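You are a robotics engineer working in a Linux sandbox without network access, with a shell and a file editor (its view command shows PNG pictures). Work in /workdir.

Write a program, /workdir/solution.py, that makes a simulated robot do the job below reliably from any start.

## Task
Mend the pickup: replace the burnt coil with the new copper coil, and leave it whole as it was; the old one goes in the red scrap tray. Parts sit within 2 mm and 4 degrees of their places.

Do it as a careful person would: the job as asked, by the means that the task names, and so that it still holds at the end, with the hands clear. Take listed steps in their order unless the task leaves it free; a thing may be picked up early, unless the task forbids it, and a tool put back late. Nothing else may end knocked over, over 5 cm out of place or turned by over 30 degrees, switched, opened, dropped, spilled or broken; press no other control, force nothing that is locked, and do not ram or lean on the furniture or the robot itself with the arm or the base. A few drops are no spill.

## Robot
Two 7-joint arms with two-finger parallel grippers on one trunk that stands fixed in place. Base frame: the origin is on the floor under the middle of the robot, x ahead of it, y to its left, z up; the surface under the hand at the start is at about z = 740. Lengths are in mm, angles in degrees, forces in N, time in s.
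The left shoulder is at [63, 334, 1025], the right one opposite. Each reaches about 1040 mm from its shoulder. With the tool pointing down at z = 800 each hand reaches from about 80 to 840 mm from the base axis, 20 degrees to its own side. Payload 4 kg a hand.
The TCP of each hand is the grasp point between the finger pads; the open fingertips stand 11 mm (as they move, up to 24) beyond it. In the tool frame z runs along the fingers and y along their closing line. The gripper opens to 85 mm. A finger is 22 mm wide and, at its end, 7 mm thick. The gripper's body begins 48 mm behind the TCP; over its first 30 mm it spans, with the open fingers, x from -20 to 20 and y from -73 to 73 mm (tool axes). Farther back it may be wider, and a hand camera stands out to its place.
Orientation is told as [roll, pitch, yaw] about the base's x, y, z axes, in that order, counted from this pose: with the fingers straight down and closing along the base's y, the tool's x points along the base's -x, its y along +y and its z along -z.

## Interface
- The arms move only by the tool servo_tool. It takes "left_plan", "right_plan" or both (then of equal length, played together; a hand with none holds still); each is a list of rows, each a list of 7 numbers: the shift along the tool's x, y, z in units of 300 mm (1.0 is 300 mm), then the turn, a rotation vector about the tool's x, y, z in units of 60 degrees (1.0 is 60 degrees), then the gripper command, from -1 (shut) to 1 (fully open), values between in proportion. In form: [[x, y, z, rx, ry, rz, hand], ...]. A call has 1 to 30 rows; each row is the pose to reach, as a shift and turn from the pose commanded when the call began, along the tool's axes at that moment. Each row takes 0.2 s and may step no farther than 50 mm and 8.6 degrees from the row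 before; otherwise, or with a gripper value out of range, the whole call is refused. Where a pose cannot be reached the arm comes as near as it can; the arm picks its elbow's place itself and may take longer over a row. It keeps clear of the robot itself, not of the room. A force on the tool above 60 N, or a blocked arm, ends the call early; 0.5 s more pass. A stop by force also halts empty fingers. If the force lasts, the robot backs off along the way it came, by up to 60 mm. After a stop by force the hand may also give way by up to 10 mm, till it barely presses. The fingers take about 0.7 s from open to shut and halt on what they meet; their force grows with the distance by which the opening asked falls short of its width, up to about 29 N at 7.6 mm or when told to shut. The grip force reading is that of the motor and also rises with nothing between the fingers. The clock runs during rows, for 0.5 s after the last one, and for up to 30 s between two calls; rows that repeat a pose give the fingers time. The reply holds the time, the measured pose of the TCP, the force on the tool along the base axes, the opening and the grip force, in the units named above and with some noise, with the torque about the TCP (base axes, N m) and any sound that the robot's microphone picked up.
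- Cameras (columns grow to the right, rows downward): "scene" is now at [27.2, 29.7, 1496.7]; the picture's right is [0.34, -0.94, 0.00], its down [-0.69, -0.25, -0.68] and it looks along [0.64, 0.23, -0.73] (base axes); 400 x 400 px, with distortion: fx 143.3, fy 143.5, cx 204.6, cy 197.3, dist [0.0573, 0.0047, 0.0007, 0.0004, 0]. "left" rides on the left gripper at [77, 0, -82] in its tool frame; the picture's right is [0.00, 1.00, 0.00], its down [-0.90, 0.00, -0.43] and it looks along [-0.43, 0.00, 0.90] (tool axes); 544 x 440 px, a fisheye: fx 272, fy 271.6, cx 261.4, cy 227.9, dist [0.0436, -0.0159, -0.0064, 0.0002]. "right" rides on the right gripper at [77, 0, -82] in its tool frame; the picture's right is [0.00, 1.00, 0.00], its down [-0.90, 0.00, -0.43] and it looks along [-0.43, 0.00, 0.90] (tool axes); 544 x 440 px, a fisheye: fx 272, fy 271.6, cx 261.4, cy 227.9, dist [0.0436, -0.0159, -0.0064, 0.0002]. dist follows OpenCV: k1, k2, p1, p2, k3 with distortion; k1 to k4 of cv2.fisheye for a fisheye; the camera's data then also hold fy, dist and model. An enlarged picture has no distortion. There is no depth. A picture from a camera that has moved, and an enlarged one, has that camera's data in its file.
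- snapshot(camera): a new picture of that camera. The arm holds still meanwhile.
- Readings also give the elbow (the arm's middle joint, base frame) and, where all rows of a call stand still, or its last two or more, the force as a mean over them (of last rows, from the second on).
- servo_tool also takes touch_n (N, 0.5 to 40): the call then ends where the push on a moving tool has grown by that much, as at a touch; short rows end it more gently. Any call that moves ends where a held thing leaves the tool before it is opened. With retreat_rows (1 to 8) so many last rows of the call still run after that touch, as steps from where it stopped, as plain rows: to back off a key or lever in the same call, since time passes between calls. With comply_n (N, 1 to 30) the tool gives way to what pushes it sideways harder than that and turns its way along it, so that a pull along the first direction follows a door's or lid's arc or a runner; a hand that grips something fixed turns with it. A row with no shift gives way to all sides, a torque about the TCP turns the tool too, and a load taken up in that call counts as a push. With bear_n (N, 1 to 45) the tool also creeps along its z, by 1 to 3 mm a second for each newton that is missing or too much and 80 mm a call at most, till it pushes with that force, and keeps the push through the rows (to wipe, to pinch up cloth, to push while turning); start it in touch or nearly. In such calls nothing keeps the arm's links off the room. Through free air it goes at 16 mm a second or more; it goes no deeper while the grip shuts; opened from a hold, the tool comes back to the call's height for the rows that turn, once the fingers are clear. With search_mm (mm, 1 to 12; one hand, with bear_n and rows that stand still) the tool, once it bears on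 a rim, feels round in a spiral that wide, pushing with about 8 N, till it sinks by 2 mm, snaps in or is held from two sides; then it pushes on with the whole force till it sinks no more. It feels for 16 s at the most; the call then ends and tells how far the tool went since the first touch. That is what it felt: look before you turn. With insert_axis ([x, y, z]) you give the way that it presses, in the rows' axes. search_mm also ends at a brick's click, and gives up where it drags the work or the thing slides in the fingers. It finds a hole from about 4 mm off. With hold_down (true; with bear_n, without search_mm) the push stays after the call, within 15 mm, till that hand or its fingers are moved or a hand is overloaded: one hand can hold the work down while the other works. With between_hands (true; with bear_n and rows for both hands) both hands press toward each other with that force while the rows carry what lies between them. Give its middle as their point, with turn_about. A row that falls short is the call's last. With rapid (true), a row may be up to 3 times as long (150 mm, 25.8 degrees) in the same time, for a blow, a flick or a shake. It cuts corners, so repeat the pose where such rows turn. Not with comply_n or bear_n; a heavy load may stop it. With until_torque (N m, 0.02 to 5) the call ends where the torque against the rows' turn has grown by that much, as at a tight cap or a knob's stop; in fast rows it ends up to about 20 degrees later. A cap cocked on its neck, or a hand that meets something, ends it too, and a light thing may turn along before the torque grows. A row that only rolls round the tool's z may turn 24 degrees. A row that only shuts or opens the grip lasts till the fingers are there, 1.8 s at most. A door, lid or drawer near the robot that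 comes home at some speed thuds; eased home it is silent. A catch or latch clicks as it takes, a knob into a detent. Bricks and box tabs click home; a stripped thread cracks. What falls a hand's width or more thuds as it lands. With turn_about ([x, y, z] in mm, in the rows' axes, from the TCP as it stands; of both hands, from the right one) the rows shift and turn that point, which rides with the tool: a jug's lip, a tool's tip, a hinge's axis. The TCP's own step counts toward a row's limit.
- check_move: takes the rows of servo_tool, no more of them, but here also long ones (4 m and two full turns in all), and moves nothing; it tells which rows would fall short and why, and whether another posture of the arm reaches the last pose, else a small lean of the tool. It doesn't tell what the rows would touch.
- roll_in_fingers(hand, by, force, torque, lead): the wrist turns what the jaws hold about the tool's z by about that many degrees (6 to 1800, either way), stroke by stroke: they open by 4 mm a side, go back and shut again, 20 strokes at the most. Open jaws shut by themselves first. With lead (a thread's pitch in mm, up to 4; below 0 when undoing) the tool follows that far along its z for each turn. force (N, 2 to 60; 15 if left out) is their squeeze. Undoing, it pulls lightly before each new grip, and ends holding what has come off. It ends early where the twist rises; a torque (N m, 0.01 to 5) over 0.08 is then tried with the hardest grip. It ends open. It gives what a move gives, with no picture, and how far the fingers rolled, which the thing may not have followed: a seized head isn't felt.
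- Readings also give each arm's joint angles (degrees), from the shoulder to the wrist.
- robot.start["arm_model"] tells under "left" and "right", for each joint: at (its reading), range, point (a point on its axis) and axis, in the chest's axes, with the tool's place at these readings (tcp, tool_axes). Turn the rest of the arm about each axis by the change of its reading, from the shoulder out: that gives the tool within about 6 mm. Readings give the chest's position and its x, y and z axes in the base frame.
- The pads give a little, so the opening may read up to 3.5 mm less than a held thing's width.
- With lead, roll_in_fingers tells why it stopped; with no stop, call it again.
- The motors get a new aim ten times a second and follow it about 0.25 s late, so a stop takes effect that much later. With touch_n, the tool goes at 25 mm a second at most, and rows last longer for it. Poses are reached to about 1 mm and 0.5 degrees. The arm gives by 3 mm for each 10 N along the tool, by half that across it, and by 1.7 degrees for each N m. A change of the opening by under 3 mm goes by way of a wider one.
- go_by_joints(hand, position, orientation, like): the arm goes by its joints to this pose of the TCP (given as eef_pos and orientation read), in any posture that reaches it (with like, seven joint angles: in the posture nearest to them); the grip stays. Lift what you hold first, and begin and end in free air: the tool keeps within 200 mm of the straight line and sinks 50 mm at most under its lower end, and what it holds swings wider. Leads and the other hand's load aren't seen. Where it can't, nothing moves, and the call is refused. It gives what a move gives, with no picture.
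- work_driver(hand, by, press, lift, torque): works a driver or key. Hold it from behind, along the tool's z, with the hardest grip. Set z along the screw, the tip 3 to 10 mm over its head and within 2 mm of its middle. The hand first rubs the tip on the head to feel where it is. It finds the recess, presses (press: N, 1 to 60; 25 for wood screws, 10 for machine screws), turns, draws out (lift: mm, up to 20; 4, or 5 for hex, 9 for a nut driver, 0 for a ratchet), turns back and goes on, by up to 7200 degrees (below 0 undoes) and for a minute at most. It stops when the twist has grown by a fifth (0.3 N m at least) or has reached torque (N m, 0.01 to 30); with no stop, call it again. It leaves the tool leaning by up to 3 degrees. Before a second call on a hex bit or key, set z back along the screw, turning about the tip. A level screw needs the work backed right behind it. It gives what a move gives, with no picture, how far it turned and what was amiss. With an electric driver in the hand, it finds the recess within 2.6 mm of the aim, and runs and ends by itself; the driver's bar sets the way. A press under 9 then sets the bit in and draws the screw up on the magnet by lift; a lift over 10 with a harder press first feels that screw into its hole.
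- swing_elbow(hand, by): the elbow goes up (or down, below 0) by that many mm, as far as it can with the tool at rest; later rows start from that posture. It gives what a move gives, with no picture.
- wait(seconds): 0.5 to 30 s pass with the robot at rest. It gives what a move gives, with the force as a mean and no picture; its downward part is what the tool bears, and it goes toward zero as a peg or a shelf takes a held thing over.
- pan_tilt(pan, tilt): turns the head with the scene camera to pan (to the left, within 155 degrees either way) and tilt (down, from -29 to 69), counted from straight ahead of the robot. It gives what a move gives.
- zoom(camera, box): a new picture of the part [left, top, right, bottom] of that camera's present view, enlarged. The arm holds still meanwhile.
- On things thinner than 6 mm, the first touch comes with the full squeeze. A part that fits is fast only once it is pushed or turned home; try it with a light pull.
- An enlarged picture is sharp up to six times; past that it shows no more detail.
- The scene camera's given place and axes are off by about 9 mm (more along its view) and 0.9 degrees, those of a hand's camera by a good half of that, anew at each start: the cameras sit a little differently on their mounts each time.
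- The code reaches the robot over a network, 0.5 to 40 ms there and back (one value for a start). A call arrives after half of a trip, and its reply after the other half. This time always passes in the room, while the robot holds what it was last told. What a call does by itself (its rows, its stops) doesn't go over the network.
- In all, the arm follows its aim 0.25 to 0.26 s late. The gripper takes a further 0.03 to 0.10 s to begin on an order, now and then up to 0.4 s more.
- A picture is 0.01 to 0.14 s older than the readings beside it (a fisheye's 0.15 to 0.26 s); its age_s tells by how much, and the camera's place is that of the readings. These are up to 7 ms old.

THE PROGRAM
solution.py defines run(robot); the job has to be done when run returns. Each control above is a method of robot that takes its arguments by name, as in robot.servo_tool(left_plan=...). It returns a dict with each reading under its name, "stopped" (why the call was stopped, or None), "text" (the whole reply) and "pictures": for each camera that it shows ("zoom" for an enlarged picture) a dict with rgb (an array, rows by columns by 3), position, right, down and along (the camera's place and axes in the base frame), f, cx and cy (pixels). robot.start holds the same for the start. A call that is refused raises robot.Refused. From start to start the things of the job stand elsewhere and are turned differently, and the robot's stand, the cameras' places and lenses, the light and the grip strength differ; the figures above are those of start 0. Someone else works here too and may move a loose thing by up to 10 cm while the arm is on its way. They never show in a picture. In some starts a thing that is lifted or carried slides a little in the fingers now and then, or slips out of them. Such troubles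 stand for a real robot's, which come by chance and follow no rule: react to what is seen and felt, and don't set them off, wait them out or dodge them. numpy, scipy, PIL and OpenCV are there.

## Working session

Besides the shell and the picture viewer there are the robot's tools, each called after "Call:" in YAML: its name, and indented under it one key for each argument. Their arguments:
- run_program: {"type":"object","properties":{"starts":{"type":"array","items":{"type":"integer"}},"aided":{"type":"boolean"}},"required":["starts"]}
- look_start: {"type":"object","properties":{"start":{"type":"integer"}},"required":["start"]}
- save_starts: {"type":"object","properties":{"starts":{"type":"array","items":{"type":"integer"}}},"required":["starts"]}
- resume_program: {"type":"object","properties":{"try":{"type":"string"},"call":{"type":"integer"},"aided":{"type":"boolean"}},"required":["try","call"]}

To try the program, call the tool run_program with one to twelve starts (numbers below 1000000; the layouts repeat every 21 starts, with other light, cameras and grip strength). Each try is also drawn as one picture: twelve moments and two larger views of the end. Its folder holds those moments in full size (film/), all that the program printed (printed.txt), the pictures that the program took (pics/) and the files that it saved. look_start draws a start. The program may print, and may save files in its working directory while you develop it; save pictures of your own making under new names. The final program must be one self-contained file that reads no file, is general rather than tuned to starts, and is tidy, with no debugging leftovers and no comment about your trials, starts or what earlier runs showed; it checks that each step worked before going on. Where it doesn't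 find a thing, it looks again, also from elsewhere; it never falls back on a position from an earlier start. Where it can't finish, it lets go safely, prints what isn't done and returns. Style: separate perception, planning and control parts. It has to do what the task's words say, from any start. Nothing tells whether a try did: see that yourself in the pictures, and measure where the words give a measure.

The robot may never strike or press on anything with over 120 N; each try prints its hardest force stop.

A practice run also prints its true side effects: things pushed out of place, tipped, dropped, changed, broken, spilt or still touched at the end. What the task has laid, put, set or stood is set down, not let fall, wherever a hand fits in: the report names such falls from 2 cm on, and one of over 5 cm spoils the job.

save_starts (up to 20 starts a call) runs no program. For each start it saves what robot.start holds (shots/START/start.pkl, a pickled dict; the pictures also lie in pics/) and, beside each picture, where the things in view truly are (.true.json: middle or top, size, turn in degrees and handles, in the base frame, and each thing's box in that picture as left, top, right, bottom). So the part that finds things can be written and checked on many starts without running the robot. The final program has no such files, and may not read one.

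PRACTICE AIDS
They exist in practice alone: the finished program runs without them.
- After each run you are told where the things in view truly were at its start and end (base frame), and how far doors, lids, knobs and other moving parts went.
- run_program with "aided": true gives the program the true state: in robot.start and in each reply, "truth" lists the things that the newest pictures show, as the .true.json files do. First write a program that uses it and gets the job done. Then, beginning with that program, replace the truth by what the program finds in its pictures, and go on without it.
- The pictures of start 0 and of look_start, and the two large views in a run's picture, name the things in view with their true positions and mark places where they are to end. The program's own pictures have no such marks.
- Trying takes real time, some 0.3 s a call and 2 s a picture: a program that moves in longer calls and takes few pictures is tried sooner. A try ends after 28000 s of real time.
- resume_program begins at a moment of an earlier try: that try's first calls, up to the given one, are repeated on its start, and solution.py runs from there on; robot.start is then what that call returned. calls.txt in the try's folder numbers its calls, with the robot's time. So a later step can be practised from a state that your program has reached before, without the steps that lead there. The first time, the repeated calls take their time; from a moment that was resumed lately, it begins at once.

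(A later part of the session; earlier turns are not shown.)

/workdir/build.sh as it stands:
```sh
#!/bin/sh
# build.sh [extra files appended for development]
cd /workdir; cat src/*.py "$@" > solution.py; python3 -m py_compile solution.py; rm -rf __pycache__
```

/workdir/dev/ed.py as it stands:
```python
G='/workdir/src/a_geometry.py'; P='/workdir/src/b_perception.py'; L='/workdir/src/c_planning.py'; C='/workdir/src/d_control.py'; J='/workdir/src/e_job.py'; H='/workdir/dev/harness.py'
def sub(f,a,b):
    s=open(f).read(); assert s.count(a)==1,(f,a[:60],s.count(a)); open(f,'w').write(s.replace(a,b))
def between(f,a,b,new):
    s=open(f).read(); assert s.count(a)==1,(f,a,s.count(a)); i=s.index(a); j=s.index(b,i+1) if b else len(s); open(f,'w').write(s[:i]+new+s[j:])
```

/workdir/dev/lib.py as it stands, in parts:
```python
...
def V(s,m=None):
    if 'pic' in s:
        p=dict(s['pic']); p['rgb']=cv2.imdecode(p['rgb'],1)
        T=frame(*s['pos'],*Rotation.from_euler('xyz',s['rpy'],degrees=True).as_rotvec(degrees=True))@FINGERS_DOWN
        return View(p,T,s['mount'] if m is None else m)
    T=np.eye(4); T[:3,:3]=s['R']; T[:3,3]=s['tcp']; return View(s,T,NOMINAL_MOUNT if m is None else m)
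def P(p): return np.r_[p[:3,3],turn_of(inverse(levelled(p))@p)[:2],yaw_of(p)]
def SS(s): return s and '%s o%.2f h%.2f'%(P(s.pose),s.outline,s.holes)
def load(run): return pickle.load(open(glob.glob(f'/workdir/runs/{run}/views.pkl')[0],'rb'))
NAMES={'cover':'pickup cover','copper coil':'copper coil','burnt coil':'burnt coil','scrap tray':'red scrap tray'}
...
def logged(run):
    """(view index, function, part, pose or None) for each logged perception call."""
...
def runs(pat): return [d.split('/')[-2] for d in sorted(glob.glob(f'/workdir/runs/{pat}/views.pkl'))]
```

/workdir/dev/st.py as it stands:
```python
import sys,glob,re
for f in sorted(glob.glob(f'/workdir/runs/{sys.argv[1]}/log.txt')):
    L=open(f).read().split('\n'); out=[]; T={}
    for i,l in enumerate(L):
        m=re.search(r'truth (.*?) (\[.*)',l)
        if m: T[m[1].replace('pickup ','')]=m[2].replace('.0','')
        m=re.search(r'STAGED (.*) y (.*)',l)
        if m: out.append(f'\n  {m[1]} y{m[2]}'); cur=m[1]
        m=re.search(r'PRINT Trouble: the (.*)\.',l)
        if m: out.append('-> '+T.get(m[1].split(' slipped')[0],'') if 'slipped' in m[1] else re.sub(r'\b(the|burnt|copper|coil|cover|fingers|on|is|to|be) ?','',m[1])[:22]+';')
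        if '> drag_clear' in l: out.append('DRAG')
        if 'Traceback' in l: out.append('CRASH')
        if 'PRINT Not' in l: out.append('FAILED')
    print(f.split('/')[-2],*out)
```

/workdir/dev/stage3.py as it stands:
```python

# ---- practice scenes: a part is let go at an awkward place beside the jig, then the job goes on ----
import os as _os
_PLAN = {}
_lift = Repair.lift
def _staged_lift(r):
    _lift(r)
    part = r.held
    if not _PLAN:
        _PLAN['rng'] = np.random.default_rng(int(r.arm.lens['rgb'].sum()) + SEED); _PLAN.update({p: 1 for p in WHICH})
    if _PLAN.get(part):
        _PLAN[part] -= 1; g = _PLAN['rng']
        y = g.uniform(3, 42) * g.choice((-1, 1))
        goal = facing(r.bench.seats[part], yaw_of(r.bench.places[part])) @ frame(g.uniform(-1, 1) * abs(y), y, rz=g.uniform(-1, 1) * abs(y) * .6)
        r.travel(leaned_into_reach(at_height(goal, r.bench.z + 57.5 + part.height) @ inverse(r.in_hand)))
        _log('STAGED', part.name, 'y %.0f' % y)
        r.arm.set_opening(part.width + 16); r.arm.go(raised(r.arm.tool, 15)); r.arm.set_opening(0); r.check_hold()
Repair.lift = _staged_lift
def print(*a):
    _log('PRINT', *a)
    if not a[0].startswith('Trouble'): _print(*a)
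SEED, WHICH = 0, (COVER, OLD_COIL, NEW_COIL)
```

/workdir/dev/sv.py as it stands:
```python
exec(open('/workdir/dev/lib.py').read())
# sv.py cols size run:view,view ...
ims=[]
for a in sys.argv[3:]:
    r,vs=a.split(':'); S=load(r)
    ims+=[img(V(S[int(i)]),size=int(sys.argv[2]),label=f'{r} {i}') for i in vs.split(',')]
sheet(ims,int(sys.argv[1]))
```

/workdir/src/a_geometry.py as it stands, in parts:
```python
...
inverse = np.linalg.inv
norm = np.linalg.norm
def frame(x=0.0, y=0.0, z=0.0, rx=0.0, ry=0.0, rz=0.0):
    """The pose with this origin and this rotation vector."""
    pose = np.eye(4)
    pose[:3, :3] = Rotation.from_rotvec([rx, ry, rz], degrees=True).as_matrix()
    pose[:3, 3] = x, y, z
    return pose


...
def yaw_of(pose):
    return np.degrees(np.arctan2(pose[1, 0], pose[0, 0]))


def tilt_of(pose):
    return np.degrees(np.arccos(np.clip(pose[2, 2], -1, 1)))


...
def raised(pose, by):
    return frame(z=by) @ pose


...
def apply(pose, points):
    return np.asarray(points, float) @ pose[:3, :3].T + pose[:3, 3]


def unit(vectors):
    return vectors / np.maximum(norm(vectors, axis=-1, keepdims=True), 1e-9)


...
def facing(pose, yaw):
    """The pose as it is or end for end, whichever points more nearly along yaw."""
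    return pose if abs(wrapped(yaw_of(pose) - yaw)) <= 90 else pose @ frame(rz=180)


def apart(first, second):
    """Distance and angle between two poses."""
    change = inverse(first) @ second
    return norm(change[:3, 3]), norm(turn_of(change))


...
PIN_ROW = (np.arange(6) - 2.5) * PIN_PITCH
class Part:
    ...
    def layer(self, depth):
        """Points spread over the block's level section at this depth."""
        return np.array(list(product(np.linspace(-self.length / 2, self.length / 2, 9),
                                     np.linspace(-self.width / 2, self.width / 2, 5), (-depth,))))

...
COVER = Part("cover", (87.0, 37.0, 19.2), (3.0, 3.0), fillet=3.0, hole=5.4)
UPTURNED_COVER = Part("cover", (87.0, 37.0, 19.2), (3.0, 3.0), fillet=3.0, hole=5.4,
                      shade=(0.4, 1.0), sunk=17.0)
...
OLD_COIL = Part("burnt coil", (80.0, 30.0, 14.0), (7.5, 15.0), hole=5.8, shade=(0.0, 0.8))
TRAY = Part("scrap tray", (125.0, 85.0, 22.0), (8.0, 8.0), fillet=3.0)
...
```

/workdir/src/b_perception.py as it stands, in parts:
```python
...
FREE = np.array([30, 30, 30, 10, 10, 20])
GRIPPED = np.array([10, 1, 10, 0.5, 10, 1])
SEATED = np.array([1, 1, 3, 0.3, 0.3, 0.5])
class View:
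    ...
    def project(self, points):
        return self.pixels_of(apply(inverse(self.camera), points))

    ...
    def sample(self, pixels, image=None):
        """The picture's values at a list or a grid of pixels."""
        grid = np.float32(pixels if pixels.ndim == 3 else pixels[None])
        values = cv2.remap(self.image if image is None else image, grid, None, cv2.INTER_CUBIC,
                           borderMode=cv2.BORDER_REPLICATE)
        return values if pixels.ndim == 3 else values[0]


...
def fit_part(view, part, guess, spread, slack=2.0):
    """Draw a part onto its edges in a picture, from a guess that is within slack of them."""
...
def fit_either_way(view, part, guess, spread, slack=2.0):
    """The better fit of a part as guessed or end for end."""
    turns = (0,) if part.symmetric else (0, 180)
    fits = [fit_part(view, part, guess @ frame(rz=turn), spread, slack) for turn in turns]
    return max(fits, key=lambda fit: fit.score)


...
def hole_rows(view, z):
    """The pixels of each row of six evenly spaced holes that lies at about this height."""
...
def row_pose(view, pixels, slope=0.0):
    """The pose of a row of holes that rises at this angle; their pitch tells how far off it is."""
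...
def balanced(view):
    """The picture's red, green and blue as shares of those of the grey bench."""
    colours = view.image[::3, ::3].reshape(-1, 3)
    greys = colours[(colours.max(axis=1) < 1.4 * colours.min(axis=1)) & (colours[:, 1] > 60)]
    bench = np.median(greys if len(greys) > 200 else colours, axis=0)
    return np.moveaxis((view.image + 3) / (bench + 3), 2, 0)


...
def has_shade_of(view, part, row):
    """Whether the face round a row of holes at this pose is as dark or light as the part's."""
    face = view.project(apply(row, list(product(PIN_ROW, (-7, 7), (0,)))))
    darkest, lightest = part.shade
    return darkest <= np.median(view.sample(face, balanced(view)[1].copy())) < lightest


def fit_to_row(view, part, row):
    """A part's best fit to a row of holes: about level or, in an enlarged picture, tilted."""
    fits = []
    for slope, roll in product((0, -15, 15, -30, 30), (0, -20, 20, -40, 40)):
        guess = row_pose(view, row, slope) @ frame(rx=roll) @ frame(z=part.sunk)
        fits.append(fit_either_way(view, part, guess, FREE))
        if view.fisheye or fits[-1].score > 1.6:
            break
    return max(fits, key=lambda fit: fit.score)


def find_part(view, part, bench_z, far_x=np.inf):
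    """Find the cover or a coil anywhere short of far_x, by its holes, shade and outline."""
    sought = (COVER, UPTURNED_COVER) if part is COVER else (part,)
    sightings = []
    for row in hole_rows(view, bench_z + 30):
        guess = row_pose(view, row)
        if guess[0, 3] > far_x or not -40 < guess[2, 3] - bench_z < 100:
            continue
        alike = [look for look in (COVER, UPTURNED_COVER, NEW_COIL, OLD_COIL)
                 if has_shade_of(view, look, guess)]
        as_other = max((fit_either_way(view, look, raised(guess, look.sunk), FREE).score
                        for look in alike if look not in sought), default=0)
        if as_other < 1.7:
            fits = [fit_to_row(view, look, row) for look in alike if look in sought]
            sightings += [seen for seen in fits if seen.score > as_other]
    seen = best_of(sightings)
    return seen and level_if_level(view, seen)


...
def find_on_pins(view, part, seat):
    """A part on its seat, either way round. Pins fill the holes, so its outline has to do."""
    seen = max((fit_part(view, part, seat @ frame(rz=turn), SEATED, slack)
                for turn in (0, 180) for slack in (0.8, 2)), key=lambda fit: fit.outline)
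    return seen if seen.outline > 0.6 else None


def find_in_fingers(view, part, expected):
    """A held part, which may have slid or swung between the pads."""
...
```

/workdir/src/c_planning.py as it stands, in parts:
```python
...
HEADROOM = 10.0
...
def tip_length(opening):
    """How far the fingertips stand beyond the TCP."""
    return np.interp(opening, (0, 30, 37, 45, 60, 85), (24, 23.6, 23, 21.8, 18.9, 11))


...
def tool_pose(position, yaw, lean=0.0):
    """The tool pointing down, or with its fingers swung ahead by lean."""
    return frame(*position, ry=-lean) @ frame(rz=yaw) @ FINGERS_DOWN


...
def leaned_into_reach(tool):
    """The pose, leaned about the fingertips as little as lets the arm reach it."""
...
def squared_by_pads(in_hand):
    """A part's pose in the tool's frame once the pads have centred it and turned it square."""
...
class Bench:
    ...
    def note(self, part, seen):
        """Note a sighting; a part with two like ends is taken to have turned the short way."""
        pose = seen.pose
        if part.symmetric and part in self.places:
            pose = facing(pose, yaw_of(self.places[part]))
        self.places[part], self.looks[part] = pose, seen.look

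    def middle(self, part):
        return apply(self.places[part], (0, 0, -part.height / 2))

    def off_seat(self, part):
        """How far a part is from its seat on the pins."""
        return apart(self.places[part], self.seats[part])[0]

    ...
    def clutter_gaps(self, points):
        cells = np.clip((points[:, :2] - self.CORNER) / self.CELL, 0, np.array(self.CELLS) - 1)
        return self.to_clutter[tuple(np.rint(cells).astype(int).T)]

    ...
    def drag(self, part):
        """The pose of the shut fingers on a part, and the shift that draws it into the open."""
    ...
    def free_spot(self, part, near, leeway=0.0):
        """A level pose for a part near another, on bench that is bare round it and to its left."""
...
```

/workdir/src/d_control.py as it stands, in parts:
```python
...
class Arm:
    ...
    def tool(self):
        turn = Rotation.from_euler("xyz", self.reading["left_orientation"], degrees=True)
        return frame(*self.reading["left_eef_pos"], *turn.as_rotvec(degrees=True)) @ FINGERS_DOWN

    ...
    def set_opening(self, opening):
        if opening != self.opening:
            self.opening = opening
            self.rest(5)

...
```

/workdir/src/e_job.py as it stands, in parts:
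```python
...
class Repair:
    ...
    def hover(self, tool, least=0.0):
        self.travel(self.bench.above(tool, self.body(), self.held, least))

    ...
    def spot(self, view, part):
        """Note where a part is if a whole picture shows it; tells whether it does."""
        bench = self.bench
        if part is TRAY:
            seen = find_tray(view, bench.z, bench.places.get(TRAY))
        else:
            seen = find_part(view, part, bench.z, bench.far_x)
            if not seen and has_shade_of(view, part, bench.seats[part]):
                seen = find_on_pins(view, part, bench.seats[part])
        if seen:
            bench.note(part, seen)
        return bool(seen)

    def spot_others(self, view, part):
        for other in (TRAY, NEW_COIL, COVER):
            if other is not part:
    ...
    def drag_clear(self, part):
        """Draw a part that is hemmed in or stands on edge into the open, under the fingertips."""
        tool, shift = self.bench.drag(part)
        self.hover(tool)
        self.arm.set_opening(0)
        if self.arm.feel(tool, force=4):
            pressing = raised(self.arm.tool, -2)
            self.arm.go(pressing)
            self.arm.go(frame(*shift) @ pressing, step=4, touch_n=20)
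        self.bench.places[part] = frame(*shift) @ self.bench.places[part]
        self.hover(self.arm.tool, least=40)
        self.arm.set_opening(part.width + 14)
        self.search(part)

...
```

View /tmp/m.png

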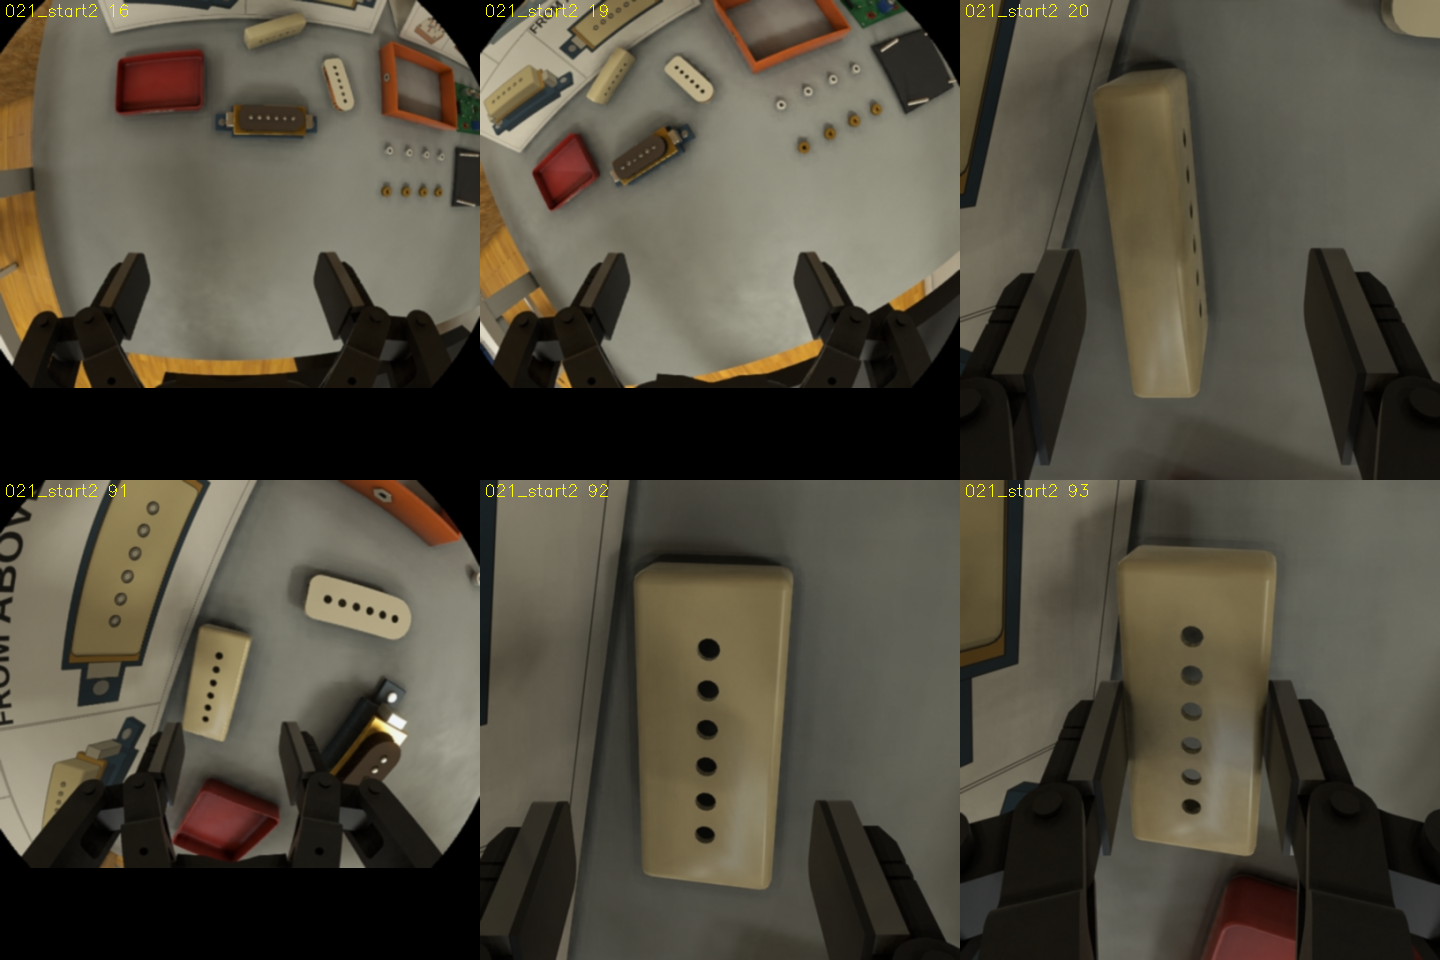

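```bash
cd /workdir && cat > /tmp/t1.py <<'E'
exec(open('/workdir/dev/lib.py').read())
S=load('021_start2')
for vi,fn,part,pose in logged('021_start2'):
    if fn=='find_part' and part is COVER and 11<vi<46:
        v=V(S[vi]); out=[]
        for row in hole_rows(v,770):
            g=row_pose(v,row)
            if abs(g[0,3]-830)>25 or abs(g[1,3]-237)>25: continue
            for roll in (0,90,-90):
                f=fit_either_way(v,COVER,g@frame(rx=roll),FREE); out.append('%d: %s t%.0f'%(roll,SS(f),tilt_of(f.pose)))
            print(vi,v.fisheye,has_shade_of(v,COVER,g),*out,sep='\n   ')
v=V(S[93]); T=v.tool
true=frame(836,243,772+9.6,rz=-79)
exp=T@squared_by_pads(inverse(T)@true)
print(P(exp))
for sp in (GRIPPED,FREE,np.array([10,2,10,5,10,1])):
    for sl in (2,4):
        print(SS(fit_part(v,COVER,exp,sp,sl)))
E
python3 /tmp/t1.py; grep -h "in hand" runs/01[5-9]*/log.txt | awk '{print $7}' | sort -n | awk '{a[NR]=$1} END{print NR,a[1],a[2],a[int(NR/2)],a[NR-1],a[NR]}'; grep -h "< grasp" runs/01[5-9]*/log.txt | sed 's/.*| //' | awk '{l=sqrt($1*$1+$2*$2); if(l>2) print int(l)}' | sort -n | uniq -c | tr '\n' ';'; grep -c "find_in_fingers.*None" runs/01[5-9]*/log.txt | grep -v ':0'
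```

```text
13
   False
   True
   0: [833.76 233.23 759.87  -8.75   0.63 114.43] o0.19 h0.41 t9
   90: [834.45 232.88 746.21  85.77   3.61 113.32] o0.00 h0.00 t86
   -90: [832.13 232.55 758.9  -90.33   0.98 114.14] o0.00 h0.00 t90
15
   False
   True
   0: [830.32 234.73 759.88  -3.83  -4.67 116.2 ] o0.20 h0.55 t6
   90: [833.   235.42 747.84  89.44   0.14 114.41] o0.00 h0.00 t89
   -90: [829.7  234.24 757.78 -89.98   0.12 114.33] o0.00 h0.00 t90
17
   False
   False
   0: [834.59 233.19 758.29  -2.24   1.57 113.93] o0.16 h0.45 t3
   90: [846.55 226.88 733.08  87.89   3.56 112.77] o0.00 h0.00 t88
   -90: [832.82 232.66 759.09 -90.06   1.12 113.98] o1.00 h1.00 t90
19
   True
   True
   0: [830.85 233.92 758.17  -4.33   1.65 112.5 ] o0.50 h0.72 t5
   90: [836.79 236.28 746.77  86.29  -0.65 115.12] o0.00 h0.00 t86
   -90: [832.15 234.38 754.88 -91.41   0.57 114.13] o0.91 h0.96 t91
27
   False
   False
   0: [835.14 233.09 757.81  -9.18   1.57 114.03] o0.20 h0.45 t9
   90: [821.38 239.61 780.15  90.45   0.06 114.5 ] o0.00 h0.00 t90
   -90: [833.02 232.44 759.38 -90.18   1.11 113.92] o1.00 h1.00 t90
29
   True
   True
   0: [830.72 234.31 757.43   4.14  -0.58 -67.23] o0.50 h0.76 t4
   90: [832.08 235.   754.69  91.62   0.11 -65.02] o0.95 h0.97 t92
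   -90: [836.85 237.11 746.37 -86.04   1.15 -64.15] o0.00 h0.00 t86
37
   False
   False
   0: [835.41 233.03 756.42   2.9    2.99 113.15] o0.19 h0.41 t4
   90: [817.94 240.55 786.23  90.42  -1.59 115.41] o0.00 h0.00 t90
   -90: [832.84 232.55 759.11 -90.02   1.11 113.96] o1.00 h1.00 t90
39
   True
   True
   0: [830.53 234.17 756.96   3.65  -1.17 -68.62] o0.38 h0.73 t4
   90: [831.57 234.58 755.02  91.5    0.07 -65.39] o0.92 h0.99 t92
   -90: [836.13 236.68 746.91 -86.21   1.24 -64.51] o0.00 h0.00 t86
[834.73 242.73 781.37  10.08  -0.16 -78.09]
[835.1  243.77 781.34  10.     0.09 -78.12] o0.52 h0.21
[835.81 241.98 784.03   9.29  -1.17 -77.8 ] o0.16 h0.53
[836.15 243.27 782.36  -0.38   0.03 -78.15] o1.00 h0.99
[836.15 243.27 782.36  -0.37   0.03 -78.15] o1.00 h0.99
[836.14 243.27 782.36  -0.35   0.03 -78.15] o1.00 h0.99
[836.15 243.27 782.36  -0.36   0.03 -78.15] o1.00 h0.99
204 -1.0 -0.9 -0.0 0.9 1.3
      2 2;
```

```bash
cd /workdir && cat > /tmp/e.py <<'E'
exec(open('/workdir/dev/ed.py').read())
between(P,'def fit_to_row(','def find_part(','''def fit_to_row(view, part, row):
    """A part's best fit to a row of holes: level, on edge or, in an enlarged picture, tilted."""
    stances = [(0, 0), (0, -90), (0, 90)]
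    if not view.fisheye:
        stances += product((0, -15, 15, -30, 30), (-20, 20, -45, 45, 0))
    fits = []
    for slope, roll in stances:
        guess = row_pose(view, row, slope) @ frame(rx=roll) @ frame(z=part.sunk)
        fits.append(fit_either_way(view, part, guess, FREE))
        if fits[-1].score > 1.7:
            break
    return max(fits, key=lambda fit: fit.score)


''')
sub(P,'GRIPPED = np.array([10, 1, 10, 0.5, 10, 1])','GRIPPED = np.array([10, 2, 10, 4, 10, 1])')
sub(J,'''        self.hover(tool)
        self.arm.set_opening(0)''','''        self.hover(tool, least=part.width + 2 * HEADROOM)
        self.arm.set_opening(0)''')
E
python3 /tmp/e.py; cat > /tmp/t2.py <<'E'
exec(open('/workdir/dev/lib.py').read())
import collections
D=collections.defaultdict(list); bad=[]; TT=collections.defaultdict(list)
for r in runs(sys.argv[1]):
    S=load(r); far=None
    for vi,fn,part,pose in logged(r):
        v=V(S[vi]); t=time.time()
        if fn=='find_in_fingers' and pose is not None:
            s=find_in_fingers(v,part,v.tool@squared_by_pads(inverse(v.tool)@pose)@frame(1,0,1))
        elif fn=='find_part':
            if far is None and pose is not None: far=pose[0,3]+150
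            s=find_part(v,part,740.5,far or np.inf)
        else: continue
        TT[fn].append(time.time()-t)
        if (s is None)!=(pose is None): bad.append((r,vi,fn,part.name,SS(s),None if pose is None else P(pose))); continue
        if s:
            d=apart(facing(s.pose,yaw_of(pose)) if part.symmetric else s.pose,pose); D[fn,part.name,v.fisheye].append(d)
            if d[0]>6 or d[1]>6: bad.append((r,vi,fn,part.name,SS(s),P(pose)))
for k,d in D.items(): print(k,len(d),np.median(d,0),np.max(d,0))
for k,d in TT.items(): print(k,np.mean(d),np.max(d))
for b in bad: print(*b)
E
ls runs | cut -d_ -f1 | uniq -c | tr '\n' ' '; OMP_NUM_THREADS=1 python3 /tmp/t2.py '01[56]*' > /tmp/o1 & OMP_NUM_THREADS=1 python3 /tmp/t2.py '01[78]*' > /tmp/o2; wait; cat /tmp/o1 /tmp/o2
```

```text
      1 002       1 003       1 004       1 005       1 006       6 007       1 008       1 009       8 010      12 011       1 012      12 013       1 014      12 015      12 016       1 017       1 018       2 019       1 020       1 021 ('find_part', 'cover', True) 29 [0.06 0.05] [0.96 3.84]
('find_part', 'cover', False) 144 [0.05 0.03] [0.08 0.06]
('find_part', 'copper coil', True) 33 [0.07 0.03] [0.13 0.07]
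('find_in_fingers', 'cover', False) 99 [0.05 0.06] [0.08 0.2 ]
('find_in_fingers', 'burnt coil', False) 47 [0.05 0.06] [0.11 0.36]
('find_in_fingers', 'copper coil', False) 48 [0.05 0.08] [0.11 0.75]
('find_part', 'burnt coil', True) 1 [0.04 0.05] [0.04 0.05]
find_part 0.21918572817306853 1.0022196769714355
find_in_fingers 0.0820425589060046 0.10713386535644531
('find_part', 'cover', True) 2 [0.04 0.05] [0.04 0.05]
('find_part', 'cover', False) 12 [0.04 0.03] [0.07 0.04]
('find_part', 'copper coil', True) 3 [0.06 0.06] [0.1  0.09]
('find_in_fingers', 'cover', False) 4 [0.06 0.05] [0.07 0.08]
('find_in_fingers', 'copper coil', False) 4 [0.06 0.08] [0.06 0.13]
('find_in_fingers', 'burnt coil', False) 2 [0.05 0.08] [0.06 0.12]
find_part 0.23510690530141196 0.9326696395874023
find_in_fingers 0.07935400009155273 0.09320878982543945
```

```bash
cd /workdir && cat > /tmp/e.py <<'E'
exec(open('/workdir/dev/ed.py').read())
between(L,'    def drag(self, part):','    def free_spot(','''    def drag(self, part):
        """The pose of the shut fingers on a part, and the shift that draws it into the open.

        A part on edge is drawn across, so that it tips over: face up, if there is room.
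        """
        def cost(shift):
            gaps = [np.minimum(self.gaps(points, part), self.clutter_gaps(points))
                    for points in np.linspace(body, body + shift, 8)]
            scrape = max(min(gaps[0].min(), 2) - np.min(gaps), 0)
            faceward = unit(shift) @ place[:3, 2]
            return (norm(shift) / 40 + 2 * scrape - np.minimum(gaps[-1], 20).mean()
                    - max(6 * faceward, -14 * faceward))

        place = self.places[part]
        body = apply(place, part.layer(part.height / 2))
        shifts = [apply(frame(rz=yaw_of(place) + angle), (length, 0, 0))
                  for angle, length in product(range(0, 360, 30), (25, 50, 80))]
        tools = [tool_pose((*self.middle(part)[:2], self.z + tip_length(0)), yaw_of(place) + turn)
                 for turn in (0, 180)]
        return leaned_into_reach(min(tools, key=wrist_strain)), min(shifts, key=cost)

''')
E
python3 /tmp/e.py; sed -i 's/^SEED, WHICH = .*/SEED, WHICH = 1, (COVER, OLD_COIL, NEW_COIL)/' dev/stage3.py; ./build.sh dev/harness.py dev/stage3.py
```

```text
(no output)
```

Call:
run_program:
  starts: [3]
  aided: true

```text
start 3: the program ran to its end; ended at 541 s after 331 calls; force stops 0; side effects: none; picture: runs/022_start3/film.png
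truly, at the start (base frame, mm): copper coil middle [778.0, 337.0, 747.0], turned 49.0 degrees; pickup cover middle [705.0, 250.0, 780.0], turned -90.0 degrees; scrap top [632.0, 207.0, 744.0], turned -74.0 degrees; steel rule middle [520.0, 640.0, 940.0], turned 8.0 degrees; beaker of water middle [360.0, 670.0, 995.0], turned 0.0 degrees; masking tape middle [580.0, 730.0, 952.0], turned 0.0 degrees; red scrap tray middle [632.0, 207.0, 751.0], turned -74.0 degrees; brass thumb nut middle [610.0, 11.0, 745.0], turned -90.0 degrees; open-ended spanner middle [215.0, 621.0, 941.0], turned 5.0 degrees; brass thumb nut middle [610.0, -32.0, 745.0], turned -90.0 degrees; brass thumb nut middle [610.0, 54.0, 745.0], turned -90.0 degrees; tremolo spring middle [478.0, 755.0, 944.0], turned 75.0 degrees; brass thumb nut middle [610.0, -75.0, 745.0], turned -90.0 degrees; tremolo spring middle [460.0, 770.0, 944.0], turned 60.0 degrees; glass cleaning dish middle [370.0, 780.0, 958.0], turned 0.0 degrees; spacer middle [675.0, 11.0, 745.0], turned -90.0 degrees
truly, at the end (base frame, mm): copper coil middle [778.0, 337.0, 747.0], turned 49.0 degrees; pickup cover middle [619.0, 348.0, 749.0], turned -61.0 degrees; burnt coil middle [641.0, 233.0, 755.0], turned -61.0 degrees; scrap top [589.0, 202.0, 744.0], turned -68.0 degrees; red scrap tray middle [589.0, 202.0, 751.0], turned -68.0 degrees; brass thumb nut middle [610.0, 54.0, 745.0], turned -90.0 degrees; spacer middle [675.0, 54.0, 745.0], turned -90.0 degrees; steel rule middle [520.0, 640.0, 940.0], turned 8.0 degrees; brass thumb nut middle [610.0, 11.0, 745.0], turned -90.0 degrees; spacer middle [675.0, 11.0, 745.0], turned -90.0 degrees; pickup leaflet middle [967.0, 328.0, 873.0], turned -91.0 degrees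; brass thumb nut middle [610.0, -32.0, 745.0], turned -90.0 degrees; spacer middle [675.0, -32.0, 745.0], turned -90.0 degrees; pedal base middle [640.0, -200.0, 768.0], turned -90.0 degrees; pedal shell middle [785.0, -14.0, 760.0], turned -93.0 degrees; masking tape middle [580.0, 730.0, 952.0], turned 0.0 degrees
Not done: laying the burnt coil in the scrap tray, fitting the copper coil, snapping the cover back on.
```

```bash
cd /workdir && cat > dev/lg.sh <<'E'
#!/bin/sh
# lg.sh run from to : the traced steps of a run's log
grep -nE '^\s*(> |< |MISHAP|STAGED|truth)' /workdir/runs/$1/log.txt | grep -v ' None ' | sed 's/  */ /g; s/ [0-9.]*s$//; s/\.0\b//g' | cut -c1-120 | sed -n "$2,$3p"
E
chmod +x dev/lg.sh; python3 dev/st.py '022*'; dev/lg.sh 022_start3 22 110
```

```text
022_start3 
  cover y-16 -> [667, 265, 770] -89 164 DRAG do not fit side ; met something way down; met something way down; DRAG do not fit side ; -> [642, 234, 756] -62 93 nowhere seen; nowhere seen; nowhere seen; nowhere seen; nowhere seen; nowhere seen; nowhere seen; nowhere seen; nowhere seen; FAILED
44: < grasp cover [704.5 249.9 795.3 | -0.4 0.1 90.7] open 51 gap 2.8 cost 0.9
49: > lift
51: truth pickup cover [704, 249, 801] -90 0
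52: truth burnt coil [704, 250, 777] -90 0
54: < find_in_fingers cover [703 249.4 809.6 | 0.6 -0 -89.2] o1.00 h0.95
57: truth pickup cover [691, 256, 807] -98 1
58: STAGED cover y -16
60: truth pickup cover [667, 265, 770] -89 164
61: truth burnt coil [705, 250, 777] -90 0
64: MISHAP the cover slipped from the fingers
66: > recover
68: > remove_cover
69: > approach cover
70: < grasp cover [689.8 256.6 830.4 | 0 0 83.1] open 51 gap 20.6 cost 1
75: > search cover
77: < find_part cover [668.6 265.4 776.7 | 10.7 2 91.2] o0.61 h0.86
78: < grasp cover [668.9 243.7 784.4 | 10.7 2 91.2] open 43 gap -6.4 cost 74
81: < confirm_part cover [668.3 265.8 779.1 | -14.2 -4.1 -88.2] o0.92 h0.91
82: > grip cover
83: < grasp cover [668.7 282.5 787.8 | 14.2 4.1 91.8] open 43 gap -4.9 cost 64.5
84: > drag_clear cover
85: < drag cover ([666 265 763.3 | 0 0 91.8], [-49.97444351 -1.5984353 0. ])
89: truth pickup cover [666, 265, 770] -89 167
91: truth pickup cover [667, 265, 770] -89 165
94: truth pickup cover [617, 264, 771] -83 176
95: truth red scrap tray [592, 202, 751] -67 0
97: truth pickup cover [636, 269, 749] -61 180
98: truth red scrap tray [590, 203, 751] -67 0
100: > search cover
102: < find_part cover [637 268.6 759.3 | -0 0 119.4] o0.89 h1.00
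103: MISHAP the fingers do not fit beside the cover
105: > recover
107: > remove_cover
108: > approach cover
109: < grasp cover [627.4 288.5 766.1 | -0 0 119.4] open 43 gap -0.3 cost 25.5
112: < confirm_part cover [636.4 269.1 758.6 | 0 0 -60.7] o0.97 h1.00
113: > grip cover
114: < grasp cover [626.9 289 765.4 | -0 -0 119.3] open 43 gap 0.4 cost 19.8
121: MISHAP the fingers met something on the way down to the cover
123: > recover
125: > remove_cover
126: > approach cover
127: < grasp cover [626.9 289 765.4 | -0 -0 119.3] open 43 gap 0.4 cost 19.8
131: < confirm_part cover [636.3 269 758.6 | 0 0 -60.7] o0.97 h1.00
132: > grip cover
133: < grasp cover [626.9 288.9 768.4 | -0 -0 119.3] open 43 gap 0.3 cost 23.7
137: truth red scrap tray [591, 203, 751] -67 0
138: MISHAP the fingers met something on the way down to the cover
140: > recover
142: > remove_cover
143: > approach cover
144: < grasp cover [626.9 288.9 765.4 | -0 -0 119.3] open 43 gap 0.3 cost 20.7
148: < confirm_part cover [636.6 268.5 758.5 | 0 0 -60.6] o0.98 h1.00
149: > grip cover
150: < grasp cover [636.6 268.5 765.3 | -0 -0 119.4] open 47 gap -1.3 cost 28
151: > drag_clear cover
152: < drag cover ([636.6 268.5 763.3 | 0 0 119.4], [ 0.88675686 79.99508524 0. ])
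157: truth pickup cover [637, 269, 749] -61 180
160: truth pickup cover [639, 336, 749] -61 180
162: truth pickup cover [639, 340, 749] -61 180
164: truth pickup cover [639, 341, 749] -61 180
167: > search cover
169: < find_part cover [639.2 340.9 758.7 | -0 -0 119.5] o0.72 h1.00
170: MISHAP the fingers do not fit beside the cover
172: > recover
174: > remove_cover
175: > approach cover
176: < grasp cover [639.2 340.9 765.5 | -0 -0 119.5] open 51 gap 5.2 cost 0.7
179: < confirm_part cover [638.2 340.8 758.6 | 0 -0 -60.4] o0.95 h1.00
180: > grip cover
181: < grasp cover [638.2 340.8 765.4 | -0 0 119.6] open 51 gap 5.1 cost 0.7
185: truth pickup cover [638, 341, 750] -61 180
186: > lift
188: truth pickup cover [638, 341, 771] -61 180
190: < find_in_fingers cover [637.9 340.2 779.9 | 1 0.1 -60.1] o0.81 h0.97
192: > put_by
194: truth pickup cover [618, 348, 782] -61 179
196: < find_tray [591.2 201.1 761.3 | 0 0 113.5] o0.59 h1.00
198: > lay_down [618 348 758.5 | 0 0 -60.1]
200: < find_in_fingers cover [617.6 348.2 791.3 | -0.1 -0.1 -60.1] o0.75 h0.92
203: truth pickup cover [619, 349, 755] -61 179
205: truth pickup cover [620, 348, 750] -61 179
206: > let_go
208: truth pickup cover [619, 348, 749] -61 180
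210: > scrap_old_coil
211: > approach burnt coil
212: < grasp burnt coil [705.3 250.2 797.4 | 0 0 90.8] open 44 gap 4.5 cost 3.9
216: < find_on_pins burnt coil [704.2 249.4 784 | 0.2 0.2 -89.2] o0.90 h0.32
217: > grip burnt coil
```

```bash
cd /workdir && sed -n '86,99p;217,275p' runs/022_start3/log.txt | sed 's/  */ /g; s/\.0\b//g' | cut -c1-150
```

```text
 #40 servo 5 t 78.5 [666.5, 265.3, 820] [0.1, 0.3, 92] F [0.6, 0.3, 0.7] w 50.6
 #41 servo 5 t 80.5 [666.5, 265.2, 820] [0.1, 0.3, 92] F [0.6, 0.1, 0.2] w 0
 #42 servo 20 {'touch_n': 4} t 85 [665.7, 265.4, 789.7] [0.1, 0.3, 92] F [-0.2, -0.1, -0.3] w 0
 truth pickup cover [666, 265, 770] -89 167
 #43 servo 20 {'touch_n': 4} t 86.5 [666.7, 265.1, 787.7] [0.1, 0, 91.7] F [0.6, -0.3, 1.4] w 0 TOUCH
 truth pickup cover [667, 265, 770] -89 165
 #44 servo 3 t 87.6 [666.7, 265.1, 787.3] [0.1, 0, 91.7] F [1, 0.3, 3.1] w 0
 #45 servo 15 {'touch_n': 20} t 91.1 [618.1, 263.5, 787.5] [-0.2, 0.1, 91.8] F [1.2, 0.8, 6.7] w 0
 truth pickup cover [617, 264, 771] -83 176
 truth red scrap tray [592, 202, 751] -67 0
 #46 servo 4 t 92.5 [615.9, 263.3, 824] [-0.1, -0.2, 91.7] F [-0.3, 0.4, 0.7] w 0
 truth pickup cover [636, 269, 749] -61 180
 truth red scrap tray [590, 203, 751] -67 0
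 #47 servo 5 t 94.4 [616, 263.3, 823.6] [-0.1, -0.2, 91.7] F [0.1, 0.8, 0.3] w 51.3
 > grip burnt coil
 < grasp burnt coil [704.2 249.4 795.1 | -0.2 -0.2 90.8] open 44 gap 2.1 cost 0.9 0.0s
 #98 servo 5 {'touch_n': 6} t 182.3 [704, 249.3, 810.6] [0.1, -0.4, 90.8] F [-0.1, 0.2, -0.7] w 45.4
 #99 servo 13 {'touch_n': 5} t 185.4 [704.2, 249.1, 795.1] [-0.3, -0.2, 90.7] F [-0.5, -0.7, 0.2] w 45
 #100 servo 5 t 187.3 [704.5, 249.2, 795.2] [-0.3, -0.2, 90.7] F [1.8, 0.7, 0.3] w 30.1
 > lift
 #101 servo 11 t 190.1 [704.1, 248.5, 816.7] [-0.3, -0.2, 90.7] F [-0.2, 0.5, 0.2] w 30.1
 truth burnt coil [704, 249, 798] -90 0
 #102 zoom view 23
 < find_in_fingers burnt coil [703.6 249.4 805.1 | 0.7 -0.1 -89] o0.87 h0.85 0.1s
 in hand [0.8 0.6 -11.6 | 0.4 -0.3 -179.7]
 #103 servo 6 t 191.8 [680.1, 230.5, 822.1] [0.1, 0, 89] F [-0.5, 0.7, 0.4] w 0
 truth burnt coil [642, 234, 756] -62 93
 truth red scrap tray [589, 202, 751] -68 0
 MISHAP the burnt coil slipped from the fingers
 PRINT Trouble: the burnt coil slipped from the fingers.
 > recover
 #104 servo 3 t 192.7 [680.4, 230.3, 827.7] [-0.3, 0, 89] F [1.1, -0.7, 2.8] w 0 LEFT:True
 truth burnt coil [641, 233, 755] -61 90
 #105 servo 5 t 194.2 [679.1, 231.6, 838.2] [0.7, -0.3, 89] F [0.1, 0.6, 0.3] w 0
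 > scrap_old_coil
 > approach burnt coil
 < grasp burnt coil [691.6 240.4 818.9 | 0 0 89.3] open 44 gap 8.5 cost 0.9 0.0s
 #106 servo 4 t 195.5 [691.2, 239.8, 843.9] [0, 0.3, 89.5] F [0, -0.3, -0.4] w 0
 #107 servo 5 t 197.4 [691.2, 239.7, 844.1] [0, 0.3, 89.5] F [-0.1, -0.4, -1.3] w 43.2
 #108 zoom view 24
 < confirm_part burnt coil None 0.1s
 > search burnt coil
 #109 snapshot view 25
 < find_part burnt coil None 0.4s
 #110 servo 4 t 199.3 [691.4, 239.8, 874.8] [0, 0.3, 89.5] F [-0.3, -0.1, -0.2] w 43.2
 #111 servo 5 t 201.2 [691.4, 239.9, 874.7] [0, 0.3, 89.5] F [1.2, -0.1, -0.3] w 85.3
 #112 servo 16 t 205 [641.3, 239.7, 979.9] [-0.1, 14.9, 179.8] F [0, 0.7, 0.5] w 85.3
 #113 snapshot view 26
 < find_part burnt coil [618.2 350.8 764.3 | 4.9 6.2 120.2] o0.68 h0.73 0.5s
 < grasp burnt coil [629.5 334.2 783.6 | 4.9 6.2 120.2] open 44 gap -1.3 cost 36.1 1.9s
 #114 servo 11 t 210.1 [630.2, 334.6, 807.4] [4.8, 6.1, 120.3] F [0.4, -0.4, 0.9] w 85.3
 #115 servo 5 t 212 [630.2, 334.6, 807.4] [4.8, 6.1, 120.3] F [-0.3, 1.3, 0.8] w 43.9
 #116 zoom view 27
 < confirm_part burnt coil None 0.1s
 > search burnt coil
 #117 snapshot view 28
 < find_part burnt coil None 0.8s
 < find_on_pins burnt coil None 0.1s
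 #118 servo 4 t 214.4 [630.4, 335.1, 838] [4.8, 6.1, 120.3] F [0.3, 0.7, -0.1] w 43.9
 #119 servo 5 t 216.3 [630.4, 335, 837.9] [4.8, 6.1, 120.3] F [0.3, -0.2, 0.3] w 85.1
 #120 servo 11 t 219.1 [567.7, 350.1, 979.3] [0.3, 14.9, 179.9] F [-0.4, 0.1, 0.3] w 85.1
 #121 snapshot view 29
 < find_part burnt coil None 0.6s
 < find_on_pins burnt coil None 0.1s
 #122 zoom view 30
 < find_part burnt coil None 0.1s
 < find_on_pins burnt coil None 0.1s
 #123 servo 12 t 222.9 [607.7, 381.8, 980.7] [-14.2, 4.8, 109.5] F [0.8, -0.4, 0.4] w 85.1
 #124 snapshot view 31
 < find_part burnt coil None 0.4s
 < find_on_pins burnt coil None 0.1s
 #125 zoom view 32
 < find_part burnt coil None 0.1s
```

```bash
cd /workdir && python3 dev/sv.py 3 480 '022_start3:24,25,26,27,29,30'; grep -n "find_strays\|find_part burnt coil \[" runs/022_start3/log.txt | head -20 | cut -c1-140; grep -n "LEFT" runs/02*/log.txt runs/01[56]*/log.txt | sed 's/  */ /g' | cut -c1-170 | head
```

```text
251:       < find_part burnt coil [618.2 350.8 764.3 | 4.9 6.2 120.2] o0.68 h0.73 0.5s
299:       < find_strays () 0.0s
303:       < find_strays () 0.0s
307:       < find_strays () 0.0s
352:       < find_part burnt coil [622.5 369.2 699.7 | 12.2 -12.0 123.8] o0.57 h0.88 0.7s
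398:       < find_strays () 0.0s
403:       < find_strays () 0.0s
407:       < find_strays () 0.0s
460:       < find_strays () 0.0s
464:       < find_strays () 0.0s
468:       < find_strays () 0.0s
521:       < find_strays () 0.0s
525:       < find_strays () 0.0s
529:       < find_strays () 0.0s
581:       < find_strays () 0.0s
586:       < find_strays () 0.0s
590:       < find_strays () 0.0s
642:       < find_strays () 0.0s
647:       < find_strays () 0.0s
651:       < find_strays () 0.0s
runs/022_start3/log.txt:234: #104 servo 3 t 192.7 [680.4, 230.3, 827.7] [-0.3, 0.0, 89.0] F [1.1, -0.7, 2.8] w 0.0 LEFT:True
```

View /tmp/m.png

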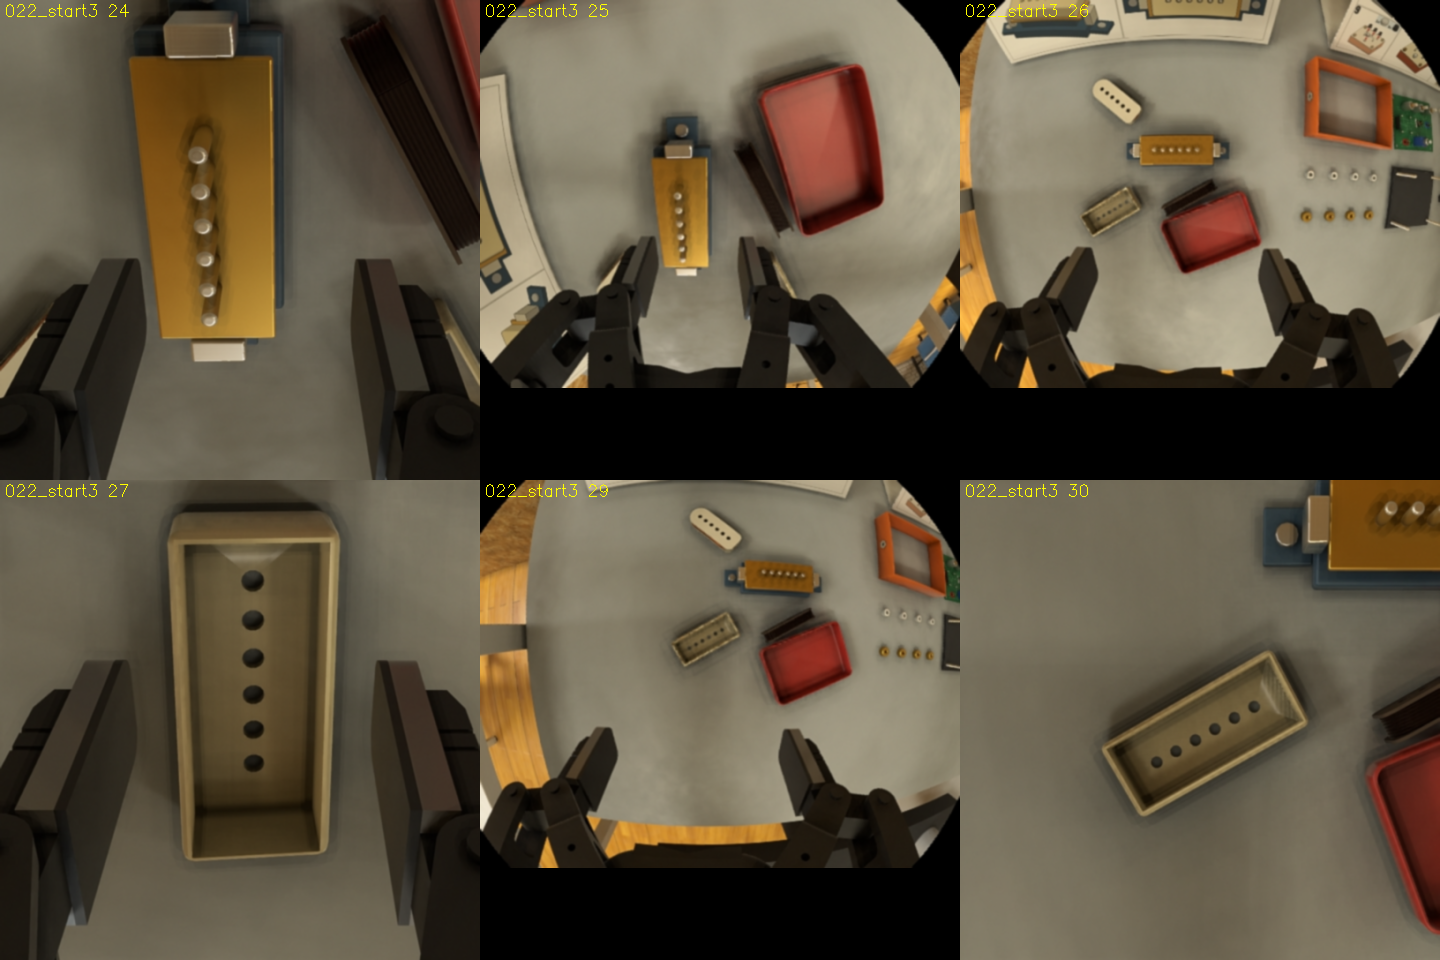

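```bash
cd /workdir && cat > /tmp/e.py <<'E'
exec(open('/workdir/dev/ed.py').read())
between(L,'        def cost(shift):','        shifts = [apply(','''        def cost(shift):
            gaps = np.array([np.minimum(self.gaps(points, part), self.clutter_gaps(points))
                             for points in np.linspace(footprint, footprint + shift, 8)])
            run_into = np.mean((gaps[0] > 0) & (gaps.min(axis=0) <= 0))
            faceward = unit(shift) @ place[:3, 2]
            return (norm(shift) / 40 + 150 * run_into - np.clip(gaps[-1], 0, 20).mean()
                    - max(6 * faceward, -14 * faceward))

        place = self.places[part]
        footprint = apply(place, np.vstack([part.layer(0), part.layer(part.height)]))
        footprint[:, 2] = self.z + 1
''')
sub(L,'''    def middle(self, part):''','''    def is_another(self, part, pose):
        """Whether what was seen at a pose is just where another loose part is known to lie."""
        return any(norm((pose - place)[:2, 3]) < 12 and abs(pose[:3, 0] @ place[:3, 1]) < 0.1
                   for other, place in self.places.items()
                   if other not in (part, TRAY) and self.off_seat(other) > 12)

    def middle(self, part):''')
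sub(J,'''                seen = find_on_pins(view, part, bench.seats[part])
        if seen:
            bench.note(part, seen)
        return bool(seen)
''','''                seen = find_on_pins(view, part, bench.seats[part])
            if seen and seen.score < 1.7 and bench.is_another(part, seen.pose):
                return False
        if seen:
            bench.note(part, seen)
        return bool(seen)
''')
sub(P,'''            sightings += [seen for seen in fits if seen.score > as_other]''','''            sightings += [seen for seen in fits
                          if seen.score > as_other and seen.pose[2, 3] > bench_z - 20]''')
E
python3 /tmp/e.py; cat > /tmp/t3.py <<'E'
exec(open('/workdir/dev/lib.py').read())
S=load('022_start3')
for vi in (26,29,31,33,35,36,37):
    v=V(S[vi])
    for row in hole_rows(v,770):
        g=row_pose(v,row)
        if abs(g[0,3]-619)>25: continue
        face = v.project(apply(g, list(product(PIN_ROW, (-7, 7), (0,)))))
        print(vi,v.fisheye,P(g),[round(float(np.median(v.sample(face,c.copy()))),2) for c in balanced(v)],[round(fit_either_way(v,l,raised(g,l.sunk),FREE).score,2) for l in (UPTURNED_COVER,OLD_COIL)])
import collections
D=collections.defaultdict(list)
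for r in runs('01[5-9]*')+runs('02*'):
    S=load(r)
    for vi,fn,part,pose in logged(r):
        if pose is None or part is TRAY or fn=='find_in_fingers': continue
        tp=[t for s in S[vi:vi+1] for t in (s['truth'] or []) if t['name']==NAMES[part.name]]
        v=V(S[vi]); face = v.project(apply(pose, list(product(PIN_ROW, (-7, 7), (0,)))))
        c=[float(np.median(v.sample(face,c.copy()))) for c in balanced(v)]
        D[part.name,c[1]<1.0].append((c[0]/c[1],c[2]/c[1],c[1],c[0]*c[2]/c[1]**2))
for k,d in D.items(): print(k,len(d)); print(np.percentile(d,[0,2,50,98,100],axis=0).T)
E
python3 /tmp/t3.py
```

```text
26 True [619.23 348.65 746.51   0.     0.   119.84] [0.83, 0.76, 0.6] [np.float64(1.61), np.float64(1.48)]
26 True [615.76 355.02 754.21   0.     0.   -59.87] [0.82, 0.74, 0.58] [np.float64(1.24), np.float64(1.41)]
29 True [620.48 350.38 741.81   0.     0.   120.11] [0.8, 0.71, 0.54] [np.float64(1.95), np.float64(1.3)]
29 True [615.42 359.43 743.94   0.     0.   119.29] [0.8, 0.71, 0.54] [np.float64(1.52), np.float64(1.24)]
31 True [616.95 355.7  745.91   0.     0.   120.01] [0.76, 0.67, 0.51] [np.float64(1.37), np.float64(1.21)]
31 True [622.38 347.17 742.11   0.     0.   119.93] [0.78, 0.7, 0.53] [np.float64(1.92), np.float64(1.26)]
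33 True [615.24 358.52 746.33   0.     0.   -60.3 ] [0.78, 0.7, 0.53] [np.float64(1.46), np.float64(1.25)]
33 True [620.17 349.85 743.85   0.     0.   -59.81] [0.81, 0.73, 0.57] [np.float64(1.61), np.float64(1.33)]
35 True [620.51 352.21 741.43   0.     0.   -59.9 ] [0.73, 0.66, 0.51] [np.float64(1.83), np.float64(1.46)]
36 True [619.69 349.17 743.44   0.     0.   -60.41] [0.82, 0.75, 0.61] [np.float64(1.64), np.float64(1.6)]
37 True [619.19 348.75 742.22   0.     0.   120.18] [0.75, 0.67, 0.53] [np.float64(1.8), np.float64(1.31)]
('cover', False) 321
[[1.03 1.05 1.09 1.11 1.12]
 [0.77 0.78 0.8  0.84 0.9 ]
 [1.01 1.05 1.29 1.42 1.5 ]
 [0.84 0.85 0.87 0.91 0.93]]
('copper coil', False) 125
[[1.03 1.04 1.06 1.08 1.09]
 [0.83 0.85 0.88 0.92 0.99]
 [1.04 1.04 1.28 1.44 1.48]
 [0.9  0.91 0.94 0.97 1.02]]
('burnt coil', True) 77
[[1.1  1.1  1.2  1.23 1.23]
 [0.79 0.81 0.85 0.88 0.89]
 [0.39 0.39 0.46 0.67 0.74]
 [0.88 0.9  1.01 1.05 1.06]]
('cover', True) 39
[[1.09 1.09 1.11 1.15 1.15]
 [0.77 0.77 0.79 0.81 0.82]
 [0.48 0.51 0.6  0.93 0.98]
 [0.86 0.86 0.88 0.9  0.91]]
```

```bash
cd /workdir && ./build.sh dev/harness.py dev/stage3.py
```

```text
(no output)
```

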